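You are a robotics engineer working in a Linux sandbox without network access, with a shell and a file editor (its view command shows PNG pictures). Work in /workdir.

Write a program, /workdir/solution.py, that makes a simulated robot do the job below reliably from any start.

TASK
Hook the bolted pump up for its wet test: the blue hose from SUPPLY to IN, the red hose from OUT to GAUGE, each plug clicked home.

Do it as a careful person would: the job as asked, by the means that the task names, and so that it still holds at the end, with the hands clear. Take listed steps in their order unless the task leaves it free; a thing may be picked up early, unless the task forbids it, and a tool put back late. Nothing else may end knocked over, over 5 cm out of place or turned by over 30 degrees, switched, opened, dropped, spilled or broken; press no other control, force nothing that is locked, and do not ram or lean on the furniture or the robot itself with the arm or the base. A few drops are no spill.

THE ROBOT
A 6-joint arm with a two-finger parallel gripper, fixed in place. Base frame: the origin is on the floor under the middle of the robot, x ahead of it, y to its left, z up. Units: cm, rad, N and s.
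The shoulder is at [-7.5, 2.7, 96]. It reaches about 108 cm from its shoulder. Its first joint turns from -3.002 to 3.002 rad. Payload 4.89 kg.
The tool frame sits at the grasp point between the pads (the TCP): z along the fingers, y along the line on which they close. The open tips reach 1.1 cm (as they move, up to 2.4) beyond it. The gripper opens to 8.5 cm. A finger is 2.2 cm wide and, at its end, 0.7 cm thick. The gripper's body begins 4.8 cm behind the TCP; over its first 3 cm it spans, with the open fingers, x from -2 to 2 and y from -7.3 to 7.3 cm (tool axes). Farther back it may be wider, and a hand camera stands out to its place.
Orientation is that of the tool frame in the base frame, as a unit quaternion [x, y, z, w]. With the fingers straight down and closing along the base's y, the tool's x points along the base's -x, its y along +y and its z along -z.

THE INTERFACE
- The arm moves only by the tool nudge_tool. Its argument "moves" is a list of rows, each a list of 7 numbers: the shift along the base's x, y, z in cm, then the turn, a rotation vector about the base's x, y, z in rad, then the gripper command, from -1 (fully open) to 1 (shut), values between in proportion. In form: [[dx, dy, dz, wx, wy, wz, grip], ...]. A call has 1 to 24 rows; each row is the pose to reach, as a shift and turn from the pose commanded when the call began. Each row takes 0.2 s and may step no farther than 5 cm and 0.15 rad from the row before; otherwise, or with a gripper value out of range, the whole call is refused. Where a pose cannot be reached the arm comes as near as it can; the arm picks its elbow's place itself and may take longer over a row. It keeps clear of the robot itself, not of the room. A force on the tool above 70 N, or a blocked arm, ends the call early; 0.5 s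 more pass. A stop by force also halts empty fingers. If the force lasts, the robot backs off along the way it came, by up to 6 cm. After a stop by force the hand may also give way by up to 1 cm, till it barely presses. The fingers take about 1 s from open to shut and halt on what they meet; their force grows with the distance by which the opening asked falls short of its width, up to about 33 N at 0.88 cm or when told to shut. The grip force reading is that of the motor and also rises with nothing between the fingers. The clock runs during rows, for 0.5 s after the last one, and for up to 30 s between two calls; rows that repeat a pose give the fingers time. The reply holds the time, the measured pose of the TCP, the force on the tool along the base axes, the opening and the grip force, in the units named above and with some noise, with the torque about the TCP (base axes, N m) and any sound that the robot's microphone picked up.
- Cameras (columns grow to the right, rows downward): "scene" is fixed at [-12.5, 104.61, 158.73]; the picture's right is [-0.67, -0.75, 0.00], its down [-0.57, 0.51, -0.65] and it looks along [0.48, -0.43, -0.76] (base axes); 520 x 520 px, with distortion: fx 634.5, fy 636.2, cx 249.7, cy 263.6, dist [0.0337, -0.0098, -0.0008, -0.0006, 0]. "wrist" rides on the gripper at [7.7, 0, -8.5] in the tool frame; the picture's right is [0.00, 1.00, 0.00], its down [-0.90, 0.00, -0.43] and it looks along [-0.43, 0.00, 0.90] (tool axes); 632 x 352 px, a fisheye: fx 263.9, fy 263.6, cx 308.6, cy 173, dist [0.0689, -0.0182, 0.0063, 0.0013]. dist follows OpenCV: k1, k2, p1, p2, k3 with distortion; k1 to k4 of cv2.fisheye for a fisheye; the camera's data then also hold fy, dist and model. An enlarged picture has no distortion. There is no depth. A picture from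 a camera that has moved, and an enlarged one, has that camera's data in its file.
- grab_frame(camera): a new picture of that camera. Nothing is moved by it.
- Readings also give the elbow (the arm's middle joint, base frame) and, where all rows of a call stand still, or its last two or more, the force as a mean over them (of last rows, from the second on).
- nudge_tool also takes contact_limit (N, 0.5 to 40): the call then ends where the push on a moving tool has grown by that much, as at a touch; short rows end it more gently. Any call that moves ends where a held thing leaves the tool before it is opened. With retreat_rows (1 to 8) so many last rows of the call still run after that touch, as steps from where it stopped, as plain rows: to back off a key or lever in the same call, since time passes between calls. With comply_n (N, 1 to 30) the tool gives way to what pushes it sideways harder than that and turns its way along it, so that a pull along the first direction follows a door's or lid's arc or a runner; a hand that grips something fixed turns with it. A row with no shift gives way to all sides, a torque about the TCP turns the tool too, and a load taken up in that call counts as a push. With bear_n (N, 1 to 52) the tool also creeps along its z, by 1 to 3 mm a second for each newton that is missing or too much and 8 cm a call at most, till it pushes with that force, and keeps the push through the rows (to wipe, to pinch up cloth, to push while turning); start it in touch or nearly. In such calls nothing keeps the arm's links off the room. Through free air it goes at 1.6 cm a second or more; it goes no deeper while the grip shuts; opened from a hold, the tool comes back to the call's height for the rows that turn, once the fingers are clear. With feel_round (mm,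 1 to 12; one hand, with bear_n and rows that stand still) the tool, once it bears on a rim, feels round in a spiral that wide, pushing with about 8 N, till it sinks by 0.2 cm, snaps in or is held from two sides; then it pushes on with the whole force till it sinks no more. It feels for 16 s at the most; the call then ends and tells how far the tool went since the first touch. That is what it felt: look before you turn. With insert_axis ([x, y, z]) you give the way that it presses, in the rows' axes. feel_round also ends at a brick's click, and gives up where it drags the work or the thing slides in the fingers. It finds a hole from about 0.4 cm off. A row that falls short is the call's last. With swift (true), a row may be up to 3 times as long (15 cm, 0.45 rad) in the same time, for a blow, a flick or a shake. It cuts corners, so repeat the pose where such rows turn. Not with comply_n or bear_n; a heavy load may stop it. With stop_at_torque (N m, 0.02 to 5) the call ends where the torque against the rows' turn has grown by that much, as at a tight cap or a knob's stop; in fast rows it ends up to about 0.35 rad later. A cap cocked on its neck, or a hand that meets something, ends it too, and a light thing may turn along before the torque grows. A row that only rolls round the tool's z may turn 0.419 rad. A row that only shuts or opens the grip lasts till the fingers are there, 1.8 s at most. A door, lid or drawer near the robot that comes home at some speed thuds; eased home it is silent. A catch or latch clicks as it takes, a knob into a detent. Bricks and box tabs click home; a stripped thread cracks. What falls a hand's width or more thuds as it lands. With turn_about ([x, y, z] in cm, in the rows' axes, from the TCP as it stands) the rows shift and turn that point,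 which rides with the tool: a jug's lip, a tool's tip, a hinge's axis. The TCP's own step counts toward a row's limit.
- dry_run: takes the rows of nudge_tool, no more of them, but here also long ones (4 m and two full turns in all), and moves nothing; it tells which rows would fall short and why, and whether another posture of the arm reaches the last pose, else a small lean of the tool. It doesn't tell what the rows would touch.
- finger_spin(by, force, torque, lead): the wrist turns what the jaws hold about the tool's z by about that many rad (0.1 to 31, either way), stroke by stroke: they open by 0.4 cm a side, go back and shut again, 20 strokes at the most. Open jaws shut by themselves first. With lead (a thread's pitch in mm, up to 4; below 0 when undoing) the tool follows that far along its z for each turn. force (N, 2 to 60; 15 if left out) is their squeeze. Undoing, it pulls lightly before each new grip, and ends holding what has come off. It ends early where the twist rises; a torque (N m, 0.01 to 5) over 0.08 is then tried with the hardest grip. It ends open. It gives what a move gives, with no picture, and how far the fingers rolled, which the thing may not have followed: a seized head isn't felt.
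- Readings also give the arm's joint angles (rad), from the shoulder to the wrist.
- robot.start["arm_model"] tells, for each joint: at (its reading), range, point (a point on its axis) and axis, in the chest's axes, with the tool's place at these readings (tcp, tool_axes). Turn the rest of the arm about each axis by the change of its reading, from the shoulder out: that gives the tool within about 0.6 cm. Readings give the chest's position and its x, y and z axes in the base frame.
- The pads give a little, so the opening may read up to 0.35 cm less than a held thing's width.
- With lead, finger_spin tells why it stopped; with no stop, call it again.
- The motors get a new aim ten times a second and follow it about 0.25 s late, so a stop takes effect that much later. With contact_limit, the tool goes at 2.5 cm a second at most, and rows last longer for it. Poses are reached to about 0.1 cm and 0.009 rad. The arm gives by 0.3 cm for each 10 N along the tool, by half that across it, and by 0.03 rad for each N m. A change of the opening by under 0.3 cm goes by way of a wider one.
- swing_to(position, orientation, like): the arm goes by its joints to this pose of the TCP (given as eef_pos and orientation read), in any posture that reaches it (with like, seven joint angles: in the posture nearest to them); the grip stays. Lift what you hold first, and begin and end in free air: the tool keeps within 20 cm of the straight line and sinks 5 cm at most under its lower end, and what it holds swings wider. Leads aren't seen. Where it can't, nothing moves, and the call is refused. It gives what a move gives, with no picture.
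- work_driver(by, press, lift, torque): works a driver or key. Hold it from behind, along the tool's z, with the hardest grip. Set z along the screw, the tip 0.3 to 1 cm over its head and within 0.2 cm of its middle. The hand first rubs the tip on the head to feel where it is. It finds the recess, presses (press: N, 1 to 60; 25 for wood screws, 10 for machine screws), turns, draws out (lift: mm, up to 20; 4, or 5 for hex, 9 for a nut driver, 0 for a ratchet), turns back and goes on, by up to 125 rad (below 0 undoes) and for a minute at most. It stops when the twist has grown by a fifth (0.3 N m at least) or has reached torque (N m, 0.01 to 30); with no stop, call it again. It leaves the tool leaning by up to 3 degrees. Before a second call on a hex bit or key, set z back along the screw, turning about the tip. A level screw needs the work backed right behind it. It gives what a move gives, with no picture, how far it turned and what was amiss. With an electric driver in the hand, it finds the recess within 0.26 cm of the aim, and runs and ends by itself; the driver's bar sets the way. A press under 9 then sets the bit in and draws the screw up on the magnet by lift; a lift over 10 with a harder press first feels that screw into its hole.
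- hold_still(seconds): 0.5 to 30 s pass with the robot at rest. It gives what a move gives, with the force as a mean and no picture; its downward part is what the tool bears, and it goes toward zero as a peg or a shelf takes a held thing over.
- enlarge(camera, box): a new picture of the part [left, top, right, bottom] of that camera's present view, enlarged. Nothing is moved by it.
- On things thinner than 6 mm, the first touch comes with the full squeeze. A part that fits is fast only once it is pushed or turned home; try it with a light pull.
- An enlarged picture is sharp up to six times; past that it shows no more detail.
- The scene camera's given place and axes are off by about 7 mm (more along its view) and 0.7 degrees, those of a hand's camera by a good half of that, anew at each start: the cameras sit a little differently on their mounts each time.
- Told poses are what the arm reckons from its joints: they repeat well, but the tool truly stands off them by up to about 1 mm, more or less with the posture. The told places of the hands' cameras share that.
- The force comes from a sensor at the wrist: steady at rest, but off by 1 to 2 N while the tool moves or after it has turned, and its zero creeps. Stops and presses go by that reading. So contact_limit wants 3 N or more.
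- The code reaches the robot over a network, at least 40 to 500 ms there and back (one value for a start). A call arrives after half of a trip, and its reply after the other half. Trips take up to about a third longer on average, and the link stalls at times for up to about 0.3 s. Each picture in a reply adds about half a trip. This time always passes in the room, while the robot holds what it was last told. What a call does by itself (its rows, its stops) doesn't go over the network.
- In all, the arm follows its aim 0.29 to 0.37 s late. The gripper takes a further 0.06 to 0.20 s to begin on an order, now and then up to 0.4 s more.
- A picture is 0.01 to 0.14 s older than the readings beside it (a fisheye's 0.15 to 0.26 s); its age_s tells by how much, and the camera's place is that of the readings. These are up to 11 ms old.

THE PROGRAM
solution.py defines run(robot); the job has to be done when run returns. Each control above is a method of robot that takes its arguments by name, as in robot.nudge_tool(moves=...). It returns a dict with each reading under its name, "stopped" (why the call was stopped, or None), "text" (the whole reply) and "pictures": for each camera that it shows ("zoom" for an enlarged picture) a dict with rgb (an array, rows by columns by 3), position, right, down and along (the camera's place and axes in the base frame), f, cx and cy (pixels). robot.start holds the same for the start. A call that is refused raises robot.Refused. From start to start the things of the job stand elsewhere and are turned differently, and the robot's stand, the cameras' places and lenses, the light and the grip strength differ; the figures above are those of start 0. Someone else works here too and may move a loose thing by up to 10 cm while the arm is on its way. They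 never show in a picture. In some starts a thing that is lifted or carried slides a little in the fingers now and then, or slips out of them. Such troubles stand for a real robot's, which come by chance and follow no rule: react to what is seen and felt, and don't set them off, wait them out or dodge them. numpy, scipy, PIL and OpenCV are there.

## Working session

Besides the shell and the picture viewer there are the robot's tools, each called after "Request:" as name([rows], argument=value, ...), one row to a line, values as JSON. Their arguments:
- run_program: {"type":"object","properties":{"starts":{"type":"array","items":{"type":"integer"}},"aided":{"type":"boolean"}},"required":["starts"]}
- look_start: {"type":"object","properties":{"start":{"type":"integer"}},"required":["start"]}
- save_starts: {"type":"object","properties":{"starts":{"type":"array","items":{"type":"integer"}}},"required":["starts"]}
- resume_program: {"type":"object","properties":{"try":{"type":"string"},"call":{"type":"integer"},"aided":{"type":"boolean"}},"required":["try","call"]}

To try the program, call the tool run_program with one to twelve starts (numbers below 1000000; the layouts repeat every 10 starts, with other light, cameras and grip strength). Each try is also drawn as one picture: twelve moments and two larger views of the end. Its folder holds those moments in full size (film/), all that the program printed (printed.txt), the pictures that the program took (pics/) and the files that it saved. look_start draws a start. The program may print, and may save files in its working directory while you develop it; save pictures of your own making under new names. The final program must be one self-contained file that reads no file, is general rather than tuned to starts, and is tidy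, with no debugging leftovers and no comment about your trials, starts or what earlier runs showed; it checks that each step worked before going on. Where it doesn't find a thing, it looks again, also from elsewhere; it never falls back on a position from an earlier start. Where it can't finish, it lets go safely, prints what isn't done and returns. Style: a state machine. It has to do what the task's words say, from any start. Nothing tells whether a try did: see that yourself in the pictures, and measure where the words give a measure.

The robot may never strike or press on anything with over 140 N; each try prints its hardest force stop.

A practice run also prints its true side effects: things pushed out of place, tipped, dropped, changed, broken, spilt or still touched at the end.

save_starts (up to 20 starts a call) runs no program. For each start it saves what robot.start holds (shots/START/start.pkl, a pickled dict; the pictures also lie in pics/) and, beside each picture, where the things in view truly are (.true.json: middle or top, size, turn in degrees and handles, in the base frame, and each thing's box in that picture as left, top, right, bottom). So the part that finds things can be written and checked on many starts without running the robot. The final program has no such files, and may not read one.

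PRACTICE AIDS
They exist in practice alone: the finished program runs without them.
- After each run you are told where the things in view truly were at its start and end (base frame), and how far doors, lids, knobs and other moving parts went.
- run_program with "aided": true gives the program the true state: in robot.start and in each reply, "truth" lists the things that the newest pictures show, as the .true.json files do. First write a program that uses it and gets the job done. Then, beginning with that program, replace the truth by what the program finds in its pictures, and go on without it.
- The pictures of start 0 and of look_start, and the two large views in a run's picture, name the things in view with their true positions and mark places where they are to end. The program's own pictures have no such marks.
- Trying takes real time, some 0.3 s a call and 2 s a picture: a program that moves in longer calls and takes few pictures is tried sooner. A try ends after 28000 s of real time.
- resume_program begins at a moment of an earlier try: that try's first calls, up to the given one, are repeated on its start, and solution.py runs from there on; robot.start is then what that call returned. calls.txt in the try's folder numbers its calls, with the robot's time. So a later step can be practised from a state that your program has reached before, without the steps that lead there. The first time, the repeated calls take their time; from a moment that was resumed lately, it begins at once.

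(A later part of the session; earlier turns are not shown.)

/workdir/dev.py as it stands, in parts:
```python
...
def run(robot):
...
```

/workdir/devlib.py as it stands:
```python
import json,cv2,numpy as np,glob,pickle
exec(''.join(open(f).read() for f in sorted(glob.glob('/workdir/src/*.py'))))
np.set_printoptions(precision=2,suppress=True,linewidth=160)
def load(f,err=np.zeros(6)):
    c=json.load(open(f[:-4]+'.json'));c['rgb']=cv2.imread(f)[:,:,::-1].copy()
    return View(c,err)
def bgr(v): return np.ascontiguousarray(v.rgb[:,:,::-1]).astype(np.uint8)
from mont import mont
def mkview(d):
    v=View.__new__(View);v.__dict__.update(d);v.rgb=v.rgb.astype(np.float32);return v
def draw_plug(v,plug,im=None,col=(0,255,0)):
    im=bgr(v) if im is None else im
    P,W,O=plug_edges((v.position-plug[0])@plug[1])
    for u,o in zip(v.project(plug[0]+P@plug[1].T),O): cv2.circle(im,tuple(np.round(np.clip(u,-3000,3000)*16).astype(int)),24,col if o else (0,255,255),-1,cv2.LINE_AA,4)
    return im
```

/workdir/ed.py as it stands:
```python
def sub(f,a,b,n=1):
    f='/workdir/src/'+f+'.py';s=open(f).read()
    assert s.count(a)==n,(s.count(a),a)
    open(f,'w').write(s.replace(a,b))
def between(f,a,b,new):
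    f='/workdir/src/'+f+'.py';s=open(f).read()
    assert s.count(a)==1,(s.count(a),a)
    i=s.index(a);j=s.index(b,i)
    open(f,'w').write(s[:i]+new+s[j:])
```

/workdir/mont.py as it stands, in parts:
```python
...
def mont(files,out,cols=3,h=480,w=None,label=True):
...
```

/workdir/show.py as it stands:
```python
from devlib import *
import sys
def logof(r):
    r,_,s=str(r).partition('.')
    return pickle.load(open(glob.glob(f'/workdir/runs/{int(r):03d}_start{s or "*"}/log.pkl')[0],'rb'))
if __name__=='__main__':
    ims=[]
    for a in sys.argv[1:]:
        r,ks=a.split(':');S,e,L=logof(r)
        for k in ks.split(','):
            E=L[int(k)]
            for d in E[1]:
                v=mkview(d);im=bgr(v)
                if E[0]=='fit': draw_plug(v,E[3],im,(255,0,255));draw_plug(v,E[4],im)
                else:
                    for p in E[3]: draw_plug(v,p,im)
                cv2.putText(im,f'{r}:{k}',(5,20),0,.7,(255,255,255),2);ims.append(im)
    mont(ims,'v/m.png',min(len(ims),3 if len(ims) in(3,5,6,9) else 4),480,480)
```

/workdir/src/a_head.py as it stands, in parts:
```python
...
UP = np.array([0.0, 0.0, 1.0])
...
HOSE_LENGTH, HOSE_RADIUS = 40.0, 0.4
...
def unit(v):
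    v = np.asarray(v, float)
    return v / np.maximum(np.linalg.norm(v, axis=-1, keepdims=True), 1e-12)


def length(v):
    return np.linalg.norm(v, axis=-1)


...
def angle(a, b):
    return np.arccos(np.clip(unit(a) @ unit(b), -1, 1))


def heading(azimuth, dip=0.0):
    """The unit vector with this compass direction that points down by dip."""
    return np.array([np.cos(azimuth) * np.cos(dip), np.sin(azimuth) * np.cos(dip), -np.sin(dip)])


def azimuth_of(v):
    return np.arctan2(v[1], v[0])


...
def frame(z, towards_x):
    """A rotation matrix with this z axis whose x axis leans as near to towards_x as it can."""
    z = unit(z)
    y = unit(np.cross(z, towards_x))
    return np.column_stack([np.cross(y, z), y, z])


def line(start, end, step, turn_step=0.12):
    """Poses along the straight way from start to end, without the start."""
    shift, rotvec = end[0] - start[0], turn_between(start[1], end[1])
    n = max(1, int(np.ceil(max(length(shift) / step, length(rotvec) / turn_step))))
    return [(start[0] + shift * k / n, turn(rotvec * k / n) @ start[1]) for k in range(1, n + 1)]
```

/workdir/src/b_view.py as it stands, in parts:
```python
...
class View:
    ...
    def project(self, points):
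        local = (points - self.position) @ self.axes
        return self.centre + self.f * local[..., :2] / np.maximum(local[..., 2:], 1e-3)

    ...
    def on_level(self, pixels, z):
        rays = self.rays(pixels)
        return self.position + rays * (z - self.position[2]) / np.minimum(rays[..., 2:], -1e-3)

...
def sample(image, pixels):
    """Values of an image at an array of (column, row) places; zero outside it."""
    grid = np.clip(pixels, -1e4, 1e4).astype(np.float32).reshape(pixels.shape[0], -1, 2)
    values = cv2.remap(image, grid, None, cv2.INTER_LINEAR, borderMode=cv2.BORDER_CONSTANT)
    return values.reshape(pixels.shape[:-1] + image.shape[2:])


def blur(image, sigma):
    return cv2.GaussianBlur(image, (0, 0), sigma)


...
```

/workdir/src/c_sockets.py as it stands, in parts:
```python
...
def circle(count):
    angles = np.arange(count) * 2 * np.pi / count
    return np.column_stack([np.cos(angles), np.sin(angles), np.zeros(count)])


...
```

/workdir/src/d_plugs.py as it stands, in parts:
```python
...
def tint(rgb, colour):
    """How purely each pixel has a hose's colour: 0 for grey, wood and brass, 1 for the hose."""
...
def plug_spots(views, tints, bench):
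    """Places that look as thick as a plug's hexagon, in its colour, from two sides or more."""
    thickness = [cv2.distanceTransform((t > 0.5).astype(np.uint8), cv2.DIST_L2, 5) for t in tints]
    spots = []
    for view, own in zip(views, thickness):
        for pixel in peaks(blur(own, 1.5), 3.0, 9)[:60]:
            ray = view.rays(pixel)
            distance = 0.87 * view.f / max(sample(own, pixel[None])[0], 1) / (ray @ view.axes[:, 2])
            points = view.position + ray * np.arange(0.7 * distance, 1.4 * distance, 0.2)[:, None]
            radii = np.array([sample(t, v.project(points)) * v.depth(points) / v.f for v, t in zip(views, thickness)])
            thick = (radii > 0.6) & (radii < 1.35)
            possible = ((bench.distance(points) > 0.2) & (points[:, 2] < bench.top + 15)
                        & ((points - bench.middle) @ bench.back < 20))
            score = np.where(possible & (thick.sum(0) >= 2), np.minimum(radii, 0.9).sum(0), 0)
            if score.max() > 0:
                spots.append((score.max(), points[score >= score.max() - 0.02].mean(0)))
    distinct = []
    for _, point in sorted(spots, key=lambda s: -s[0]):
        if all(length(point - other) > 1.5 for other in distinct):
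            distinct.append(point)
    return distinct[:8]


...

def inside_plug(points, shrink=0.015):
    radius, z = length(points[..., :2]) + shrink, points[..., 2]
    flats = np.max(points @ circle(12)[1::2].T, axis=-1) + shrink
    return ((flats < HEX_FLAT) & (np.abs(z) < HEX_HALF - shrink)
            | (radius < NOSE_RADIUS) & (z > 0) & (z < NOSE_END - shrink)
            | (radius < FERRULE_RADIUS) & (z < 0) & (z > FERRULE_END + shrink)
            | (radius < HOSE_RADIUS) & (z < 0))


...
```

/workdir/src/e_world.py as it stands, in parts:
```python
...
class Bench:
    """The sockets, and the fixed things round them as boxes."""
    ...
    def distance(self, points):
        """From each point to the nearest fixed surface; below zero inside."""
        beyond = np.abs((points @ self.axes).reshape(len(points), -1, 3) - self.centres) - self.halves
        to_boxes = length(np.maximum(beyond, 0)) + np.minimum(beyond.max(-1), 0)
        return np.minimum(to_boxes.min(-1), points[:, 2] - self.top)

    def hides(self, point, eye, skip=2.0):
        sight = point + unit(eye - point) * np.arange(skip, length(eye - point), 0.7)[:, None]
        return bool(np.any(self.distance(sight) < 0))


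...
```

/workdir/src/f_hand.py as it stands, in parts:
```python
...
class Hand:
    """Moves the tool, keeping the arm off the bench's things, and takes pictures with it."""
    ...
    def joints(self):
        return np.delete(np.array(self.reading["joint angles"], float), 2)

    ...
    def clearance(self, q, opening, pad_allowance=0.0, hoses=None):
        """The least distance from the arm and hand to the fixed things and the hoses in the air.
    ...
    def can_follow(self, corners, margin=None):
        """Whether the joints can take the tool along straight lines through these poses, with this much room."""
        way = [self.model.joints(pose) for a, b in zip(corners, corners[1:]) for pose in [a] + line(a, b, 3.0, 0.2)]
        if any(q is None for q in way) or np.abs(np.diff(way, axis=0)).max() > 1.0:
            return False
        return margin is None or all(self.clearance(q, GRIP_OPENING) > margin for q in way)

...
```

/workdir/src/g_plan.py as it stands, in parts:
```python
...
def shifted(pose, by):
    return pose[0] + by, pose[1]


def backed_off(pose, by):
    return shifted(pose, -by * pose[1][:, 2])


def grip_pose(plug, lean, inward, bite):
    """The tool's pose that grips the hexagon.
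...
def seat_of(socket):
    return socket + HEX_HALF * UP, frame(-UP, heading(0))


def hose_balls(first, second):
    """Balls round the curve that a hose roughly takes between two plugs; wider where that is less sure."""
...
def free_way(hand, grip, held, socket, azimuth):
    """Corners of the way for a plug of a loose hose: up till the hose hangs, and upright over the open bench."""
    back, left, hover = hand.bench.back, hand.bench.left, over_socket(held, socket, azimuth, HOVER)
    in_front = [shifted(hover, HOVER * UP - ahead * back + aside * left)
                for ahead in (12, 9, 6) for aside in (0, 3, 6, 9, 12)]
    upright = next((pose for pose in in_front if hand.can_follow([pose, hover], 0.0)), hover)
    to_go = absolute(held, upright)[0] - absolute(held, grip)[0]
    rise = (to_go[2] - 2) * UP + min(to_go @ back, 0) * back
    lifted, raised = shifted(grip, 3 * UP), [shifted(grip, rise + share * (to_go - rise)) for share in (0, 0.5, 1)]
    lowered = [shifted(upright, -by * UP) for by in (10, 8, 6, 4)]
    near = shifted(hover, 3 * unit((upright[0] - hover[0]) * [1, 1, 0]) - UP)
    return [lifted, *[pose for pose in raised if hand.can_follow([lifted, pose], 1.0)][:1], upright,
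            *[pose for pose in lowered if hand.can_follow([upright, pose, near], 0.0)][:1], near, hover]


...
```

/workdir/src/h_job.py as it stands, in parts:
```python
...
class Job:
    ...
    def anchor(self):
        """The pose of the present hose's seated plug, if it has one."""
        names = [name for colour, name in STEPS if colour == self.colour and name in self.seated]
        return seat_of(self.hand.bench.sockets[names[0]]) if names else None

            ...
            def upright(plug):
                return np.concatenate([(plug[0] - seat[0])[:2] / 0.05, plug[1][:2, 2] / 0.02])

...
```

View /workdir/runs/027_start11/carry.png

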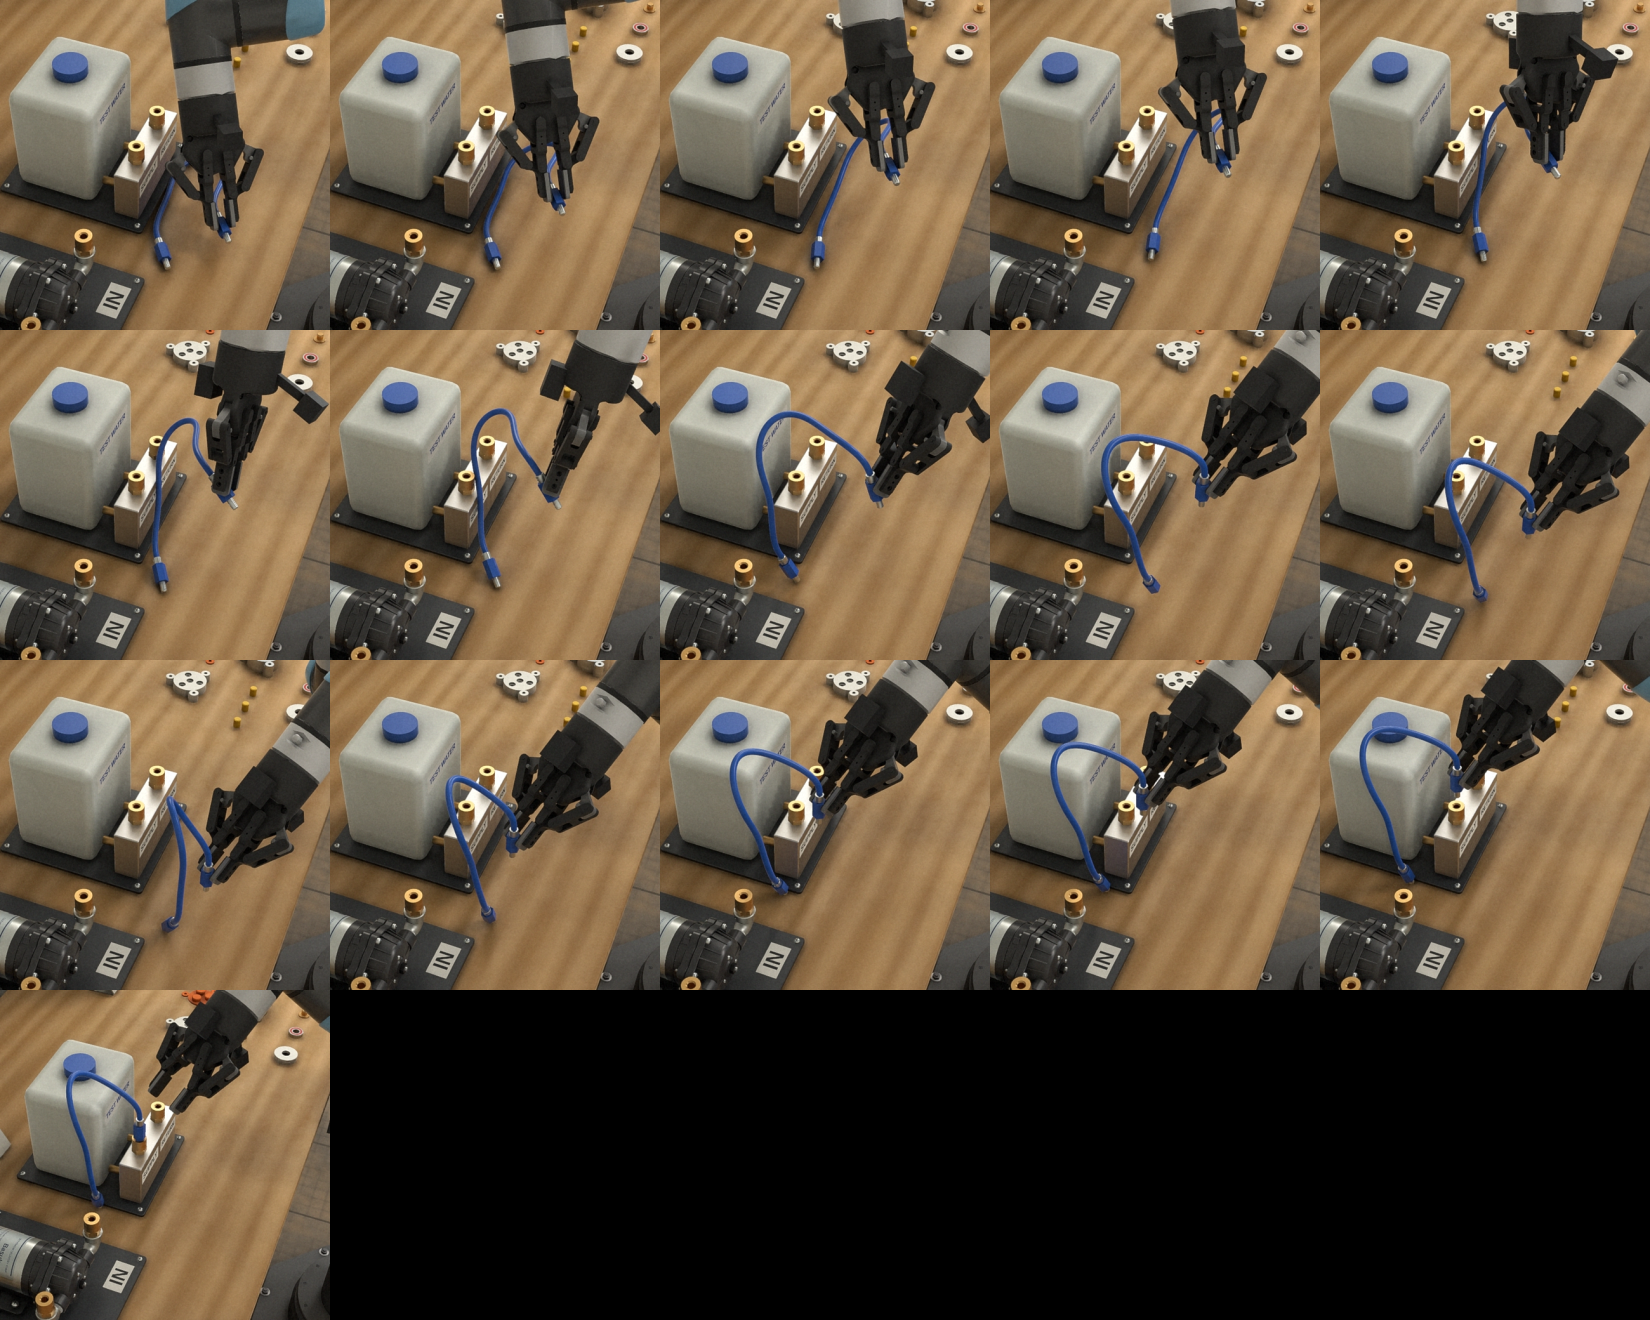

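```bash
cd /workdir && python - <<'E'
from ed import *
sub('g_plan','''    lowered = [shifted(upright, -by * UP) for by in (10, 8, 6, 4)]
    near = shifted(hover, 3 * unit((upright[0] - hover[0]) * [1, 1, 0]) - UP)
    return [lifted, *[pose for pose in raised if hand.can_follow([lifted, pose], 1.0)][:1], upright,
            *[pose for pose in lowered if hand.can_follow([upright, pose, near], 0.0)][:1], near, hover]
''','''    return [lifted, *[pose for pose in raised if hand.can_follow([lifted, pose], 1.0)][:1], upright, hover]
''')
E
cat > t17.py <<'E'
from show import *
ims=[]
for r in ['23.0','23.1','23.2','25.13','23.4','23.5','23.6','23.7','23.8','23.9']:
    S,e,L=logof(r);b=Bench(S)
    for col in('blue','red'):
        Es=[E for E in L if E[0]=='find' and E[2]==col]
        if not Es: ims.append(np.zeros((300,300,3),np.uint8));continue
        E=Es[0];v=mkview(E[1][0])
        c=np.mean([p[0]-8*p[1][:,2] for p in E[3]],0);c[2]=b.top+.5
        s=np.arange(-17,17,.1)
        g=c+np.stack(np.broadcast_arrays(-s[:,None],-s[None,:],0.),-1)
        im=np.ascontiguousarray(sample(v.rgb,v.project(g))[:,:,::-1]).astype(np.uint8)
        cv2.putText(im,r,(5,20),0,.7,(255,255,255),2);ims.append(im)
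mont(ims[::2]+ims[1::2],'v/m.png',5,300,300)
E
python t17.py
```

```text
(no output)
```

View /workdir/v/m.png

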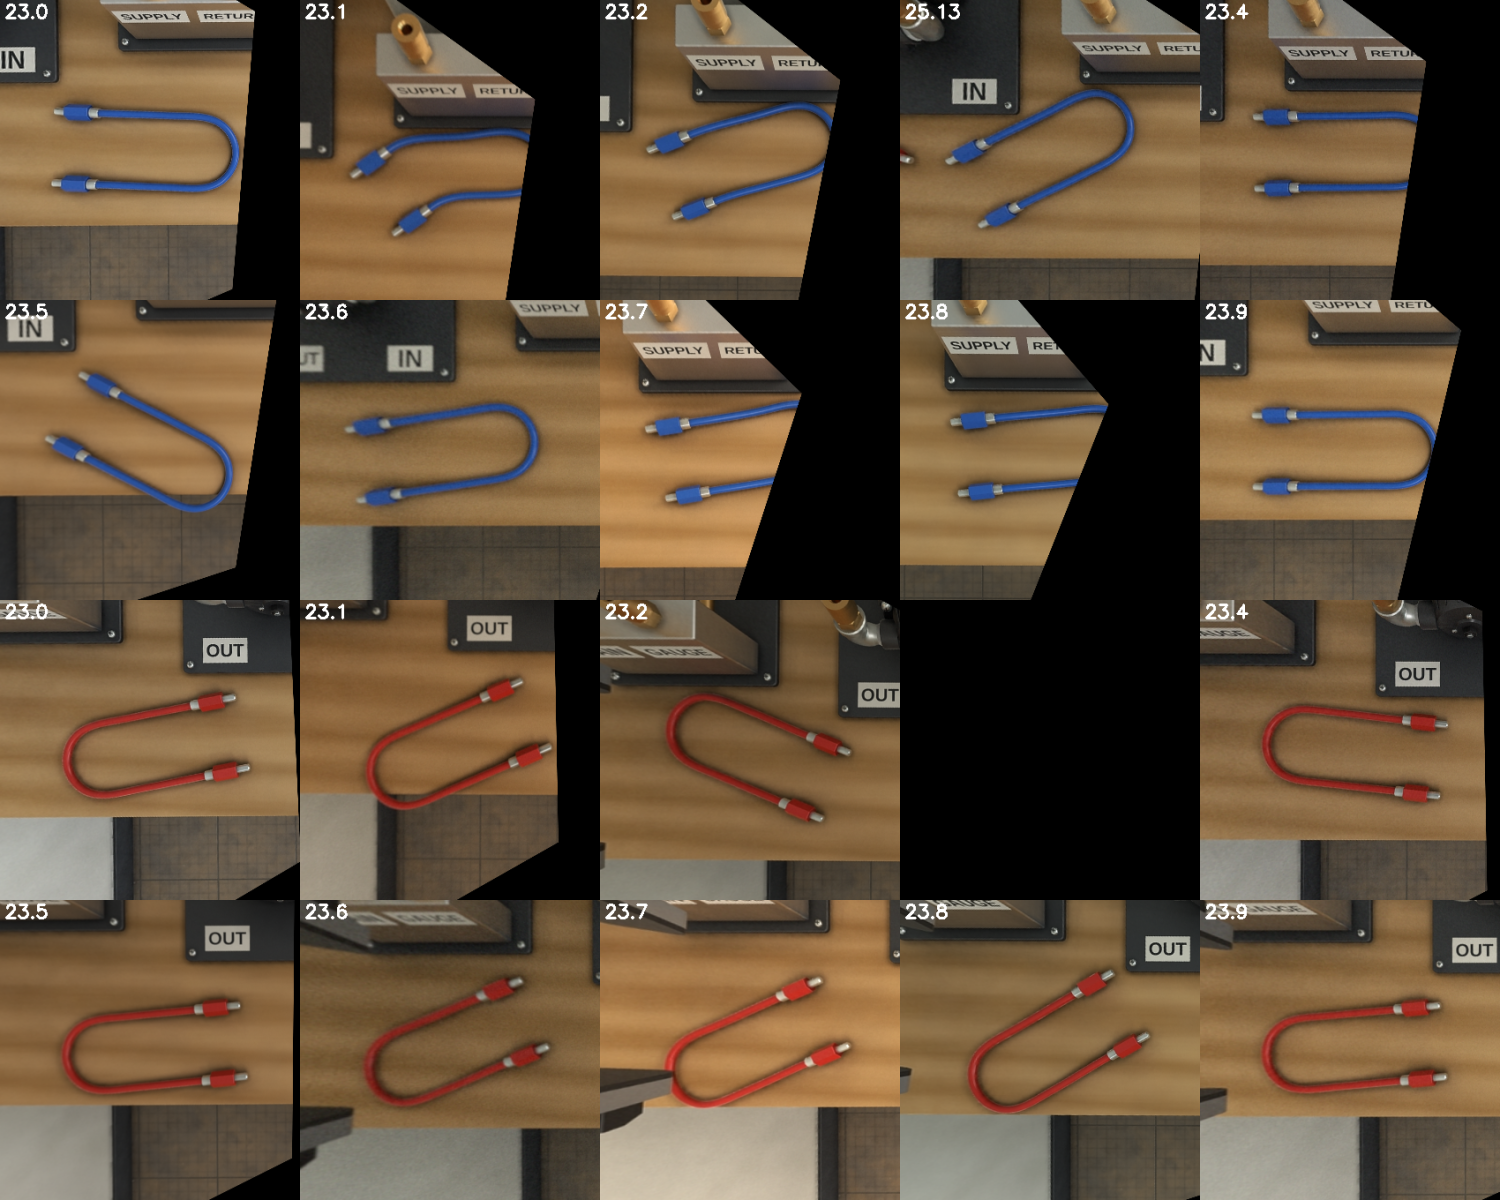

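```bash
cd /workdir && cat t13.py | head -30; ls shots | head -30; cat > t18.py <<'E'
from show import *
class R: pass
def mkhand(run):
    S,e,L=logof(run);r=R();s=int(run.split('.')[1])
    r.start=pickle.load(open(f'shots/{s if s<20 else s%10}/start.pkl','rb'));h=Hand(r);h.bench=Bench(S);h.mount_error=e;return h,L
if __name__=='__main__':
  for run,k in(('25.11',9),('25.16',11)):
    h,L=mkhand(run);b=h.bench;plug=L[k][3][1];anchor=seat_of(b.sockets['SUPPLY'])
    hb=hose_balls(anchor,plug)[:-2];print(plug[0]-anchor[0],plug[1][:,2])
    far={'x':np.array([[0,0,0,.1]])}
    for lean in (15,20,25,30,40,50,60,70,80,-40,-50,-60,-70,-80):
      out=[]
      for inward in circle(36) @ frame(plug[1][:, 2], heading(0.0, 1.56)).T:
        pose=grip_pose(plug,np.radians(lean),inward,.85);q=h.model.joints(pose)
        if q is None or pose[1][2,2]>-.15: continue
        c=min(h.clearance(q,o,0,far) for o in(4.2,1.8));c2=min(h.clearance(q,o,0,far) for o in(3,1.8))
        room=min(h.clearance(h.model.joints(p),4.2,3,far) for p in(pose,backed_off(pose,5)))
        ch=h.clearance(q,4.2,3,{'b':hb})
        if c2>0: out.append('az%.0f p%.0f c%.1f/%.1f r%.1f h%.1f'%(np.degrees(azimuth_of(pose[1][:,2])),np.degrees(angle(pose[1][:,2],-UP)),c,c2,room,ch))
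      print(lean,' | '.join(out[::max(1,len(out)//5)]))
E
python t18.py
```

```text
from t9 import *
for s in range(10):
  for col,so in (('blue','SUPPLY'),('red','OUT')):
    h,B,P=setup(s,col);pl=plan_first_plug(h,col,P,B.sockets[so])
    if pl.lay_at: continue
    held=relative(pl.plug,pl.grip);W=free_way(h,pl.grip,held,B.sockets[so],pl.azimuth)
    print(s,col,round(pl.cost,2),round(np.degrees(pl.azimuth)),[absolute(held,w)[0] for w in W[1:3]],[bool(h.can_follow([a,b],-.5)) for a,b in zip(W,W[1:])],h.model.joints(W[-1]))
0
1
10
11
12
13
14
15
16
17
18
19
2
3
4
5
6
7
8
9
[ 3.66  5.36 -9.12] [ 0.16 -0.39 -0.91]
15 az-42 p12 c0.1/0.2 r0.4 h-5.0 | az-36 p14 c0.2/0.2 r0.3 h-4.3 | az-57 p39 c-0.4/0.2 r-0.3 h-2.6 | az-98 p31 c-0.4/0.1 r0.1 h-3.2 | az-105 p19 c-0.0/0.1 r-0.0 h-2.3
20 az-105 p34 c-0.3/0.1 r0.3 h-2.5 | az-109 p31 c-0.3/0.2 r-0.3 h-2.6
25 az-106 p40 c-0.1/0.0 r-0.7 h-2.8 | az-111 p37 c-0.2/0.2 r0.4 h-2.8 | az-116 p34 c-0.3/0.2 r-0.2 h-2.8
30 az-111 p44 c-0.1/0.4 r-1.9 h-2.2 | az-117 p41 c-0.1/0.3 r0.3 h-2.2 | az-123 p38 c-0.3/0.2 r-0.1 h-2.0
40 az-125 p49 c-0.0/0.4 r-0.4 h-0.3 | az-132 p46 c-0.3/0.1 r-0.0 h-0.1
50 az-140 p54 c-0.4/0.0 r-0.0 h-0.0
60 
70 
80 
-40 az-125 p49 c-0.0/0.4 r-0.4 h-3.1 | az-132 p46 c-0.3/0.1 r-0.0 h-2.9
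-50 az-140 p54 c-0.4/0.0 r-0.0 h-1.2
-60 
-70 
-80 
[-1.23  7.43 -9.43] [ 0.45 -0.09 -0.89]
15 az16 p16 c0.6/0.6 r0.6 h-4.4 | az22 p26 c0.5/0.6 r1.5 h-2.0 | az3 p40 c-0.2/0.1 r-0.2 h-2.6 | az-12 p42 c0.7/0.7 r2.2 h-2.3 | az-27 p40 c0.8/0.8 r1.0 h-3.2 | az-40 p33 c0.4/0.4 r0.4 h-3.4
20 az36 p17 c1.0/1.0 r1.0 h-3.6 | az30 p31 c0.5/0.5 r0.6 h-1.3 | az-3 p47 c0.5/0.9 r1.4 h-2.6 | az-21 p47 c0.5/0.5 r1.5 h-2.7 | az-39 p41 c0.6/0.8 r1.3 h-2.4
25 az53 p18 c0.3/0.3 r0.3 h-3.7 | az38 p33 c0.3/0.3 r0.3 h-0.4 | az-7 p52 c0.6/0.9 r1.0 h-2.1 | az-28 p50 c0.5/0.6 r0.9 h-2.8 | az-48 p42 c0.6/0.8 r0.9 h-2.6
30 az62 p24 c0.2/0.2 r0.2 h-2.0 | az12 p54 c0.2/0.7 r0.6 h-0.4 | az-0 p56 c0.1/0.1 r0.1 h-0.9 | az-30 p55 c0.5/0.6 r0.6 h-2.0 | az-41 p51 c-0.1/0.1 r-0.1 h-2.1 | az-52 p46 c0.1/0.1 r0.1 h-4.4 | az-92 p19 c0.1/0.2 r0.1 h-1.3
40 az-142 p17 c-0.5/0.1 r-0.5 h-0.5
50 az-155 p26 c-0.5/0.1 r-0.5 h-0.5
60 
70 
80 az-156 p57 c0.2/0.4 r-inf h0.2
-40 az22 p61 c-0.0/0.2 r0.2 h-1.2 | az-19 p67 c0.7/0.7 r1.4 h-2.1 | az-26 p66 c0.5/0.6 r1.6 h-2.2 | az-33 p65 c0.5/0.6 r1.1 h-2.4 | az-40 p63 c0.1/0.2 r0.1 h-2.6 | az-142 p17 c-0.5/0.1 r-0.5 h-2.1
-50 az-155 p26 c-0.5/0.1 r-0.5 h-0.5
-60 
-70 
-80 az-156 p57 c0.2/0.4 r-inf h0.2
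```

```bash
cd /workdir && python - <<'E'
from ed import *
sub('d_plugs','''def inside_plug(''','''def hose_points(views, colour, bench, around):
    """The points of a grid round this place that have the hose's colour in three pictures or more."""
    across, heights = np.arange(-26, 26, 0.4), np.arange(HOSE_RADIUS, 28, 0.4)
    grid = np.stack(np.meshgrid(around[0] + across, around[1] + across, bench.top + heights), axis=-1)
    votes = np.zeros(grid.shape[:-1])
    for view in views:
        votes += sample(tint(blur(view.rgb, 0.8), colour), view.project(grid)) > 0.5
    points = grid[votes >= 3]
    return points[bench.is_open(points)]


def strands(points):
    """Poses, with z along the hose, of short stretches where the hose runs alone."""
    found = []
    for point in points:
        near = points[length(points - point) < 2.0]
        if len(near) > 15 and all(length(near.mean(0) - other[0]) > 1.5 for other in found):
            spread, axes = np.linalg.eigh(np.cov(near.T))
            if spread[2] > 1.0 ** 2 and spread[1] < 0.45 ** 2:
                found.append((near.mean(0), frame(axes[:, 2], axes[:, 0])))
    return found


def inside_plug(''')
sub('d_plugs','''            possible = ((bench.distance(points) > 0.2) & (points[:, 2] < bench.top + 15)
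                        & ((points - bench.middle) @ bench.back < 20))
''','''            possible = bench.is_open(points) & (points[:, 2] < bench.top + 15)
''')
sub('e_world','''        beyond = np.abs((points @ self.axes).reshape(len(points), -1, 3) - self.centres) - self.halves''',
'''        beyond = np.abs((points @ self.axes).reshape(-1, *self.centres.shape) - self.centres) - self.halves''')
sub('e_world','''    def hides(''','''    def is_open(self, points):
        """Whether a hose could be at these points: outside the fixed things and in front of the chart."""
        return (self.distance(points) > 0.15) & ((points - self.middle) @ self.back < 20)

    def hides(''')
E
cat > t19.py <<'E'
from t18 import *
import time
ims=[]
for a in sys.argv[1:]:
    run,k=a.split(':');h,L=mkhand(run);b=h.bench;E=L[int(k)];V=[mkview(d) for d in E[1]]
    t=time.time();P=hose_points(V,E[2],b,V[0].on_level(V[0].centre,b.top+3));S=strands(P)
    sp=plug_spots(V,[tint(blur(v.rgb,.8),E[2]) for v in V],b)
    print(a,len(P),len(S),'%.1fs'%(time.time()-t),np.array(sp))
    for v in V[:2]:
        im=bgr(v)
        for u in v.project(P): cv2.circle(im,tuple(np.clip(u,-9,3000).astype(int)),1,(255,255,255),-1)
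        for c,A in S:
            u=v.project(np.array([c-.6*A[:,2],c+.6*A[:,2]])).astype(int);cv2.line(im,tuple(u[0]),tuple(u[1]),(0,255,0),3)
        ims.append(im)
    for ax in((1,0),(1,2)):
        im=np.zeros((480,480,3),np.uint8);o=P.mean(0)
        f=lambda p:tuple((240-(p-o)[list(ax)]*12).astype(int))
        for p in P: cv2.circle(im,f(p),1,(255,255,255),-1)
        for c,A in S: cv2.line(im,f(c-.6*A[:,2]),f(c+.6*A[:,2]),(0,255,0),2)
        for s in sp: cv2.circle(im,f(s),10,(0,0,255),1)
        for s in b.sockets.values(): cv2.circle(im,f(s),12,(0,255,255),1)
        ims.append(im)
mont(ims,'v/m.png',4,400,400)
E
python t19.py 25.13:4 25.19:4 25.15:27 25.11:9
```

```text
25.13:4 1081 0 0.6s [[32.84 49.59 75.39]
 [32.43 51.01 74.45]]
25.19:4 1438 3 0.6s [[39.36 46.74 74.86]
 [38.16 48.78 75.11]]
25.15:27 483 12 0.4s [[30.98 86.12 74.43]
 [34.22 85.92 74.39]]
25.11:9 424 4 0.3s [[40.88 37.12 85.97]
 [44.42 42.52 77.05]]
```

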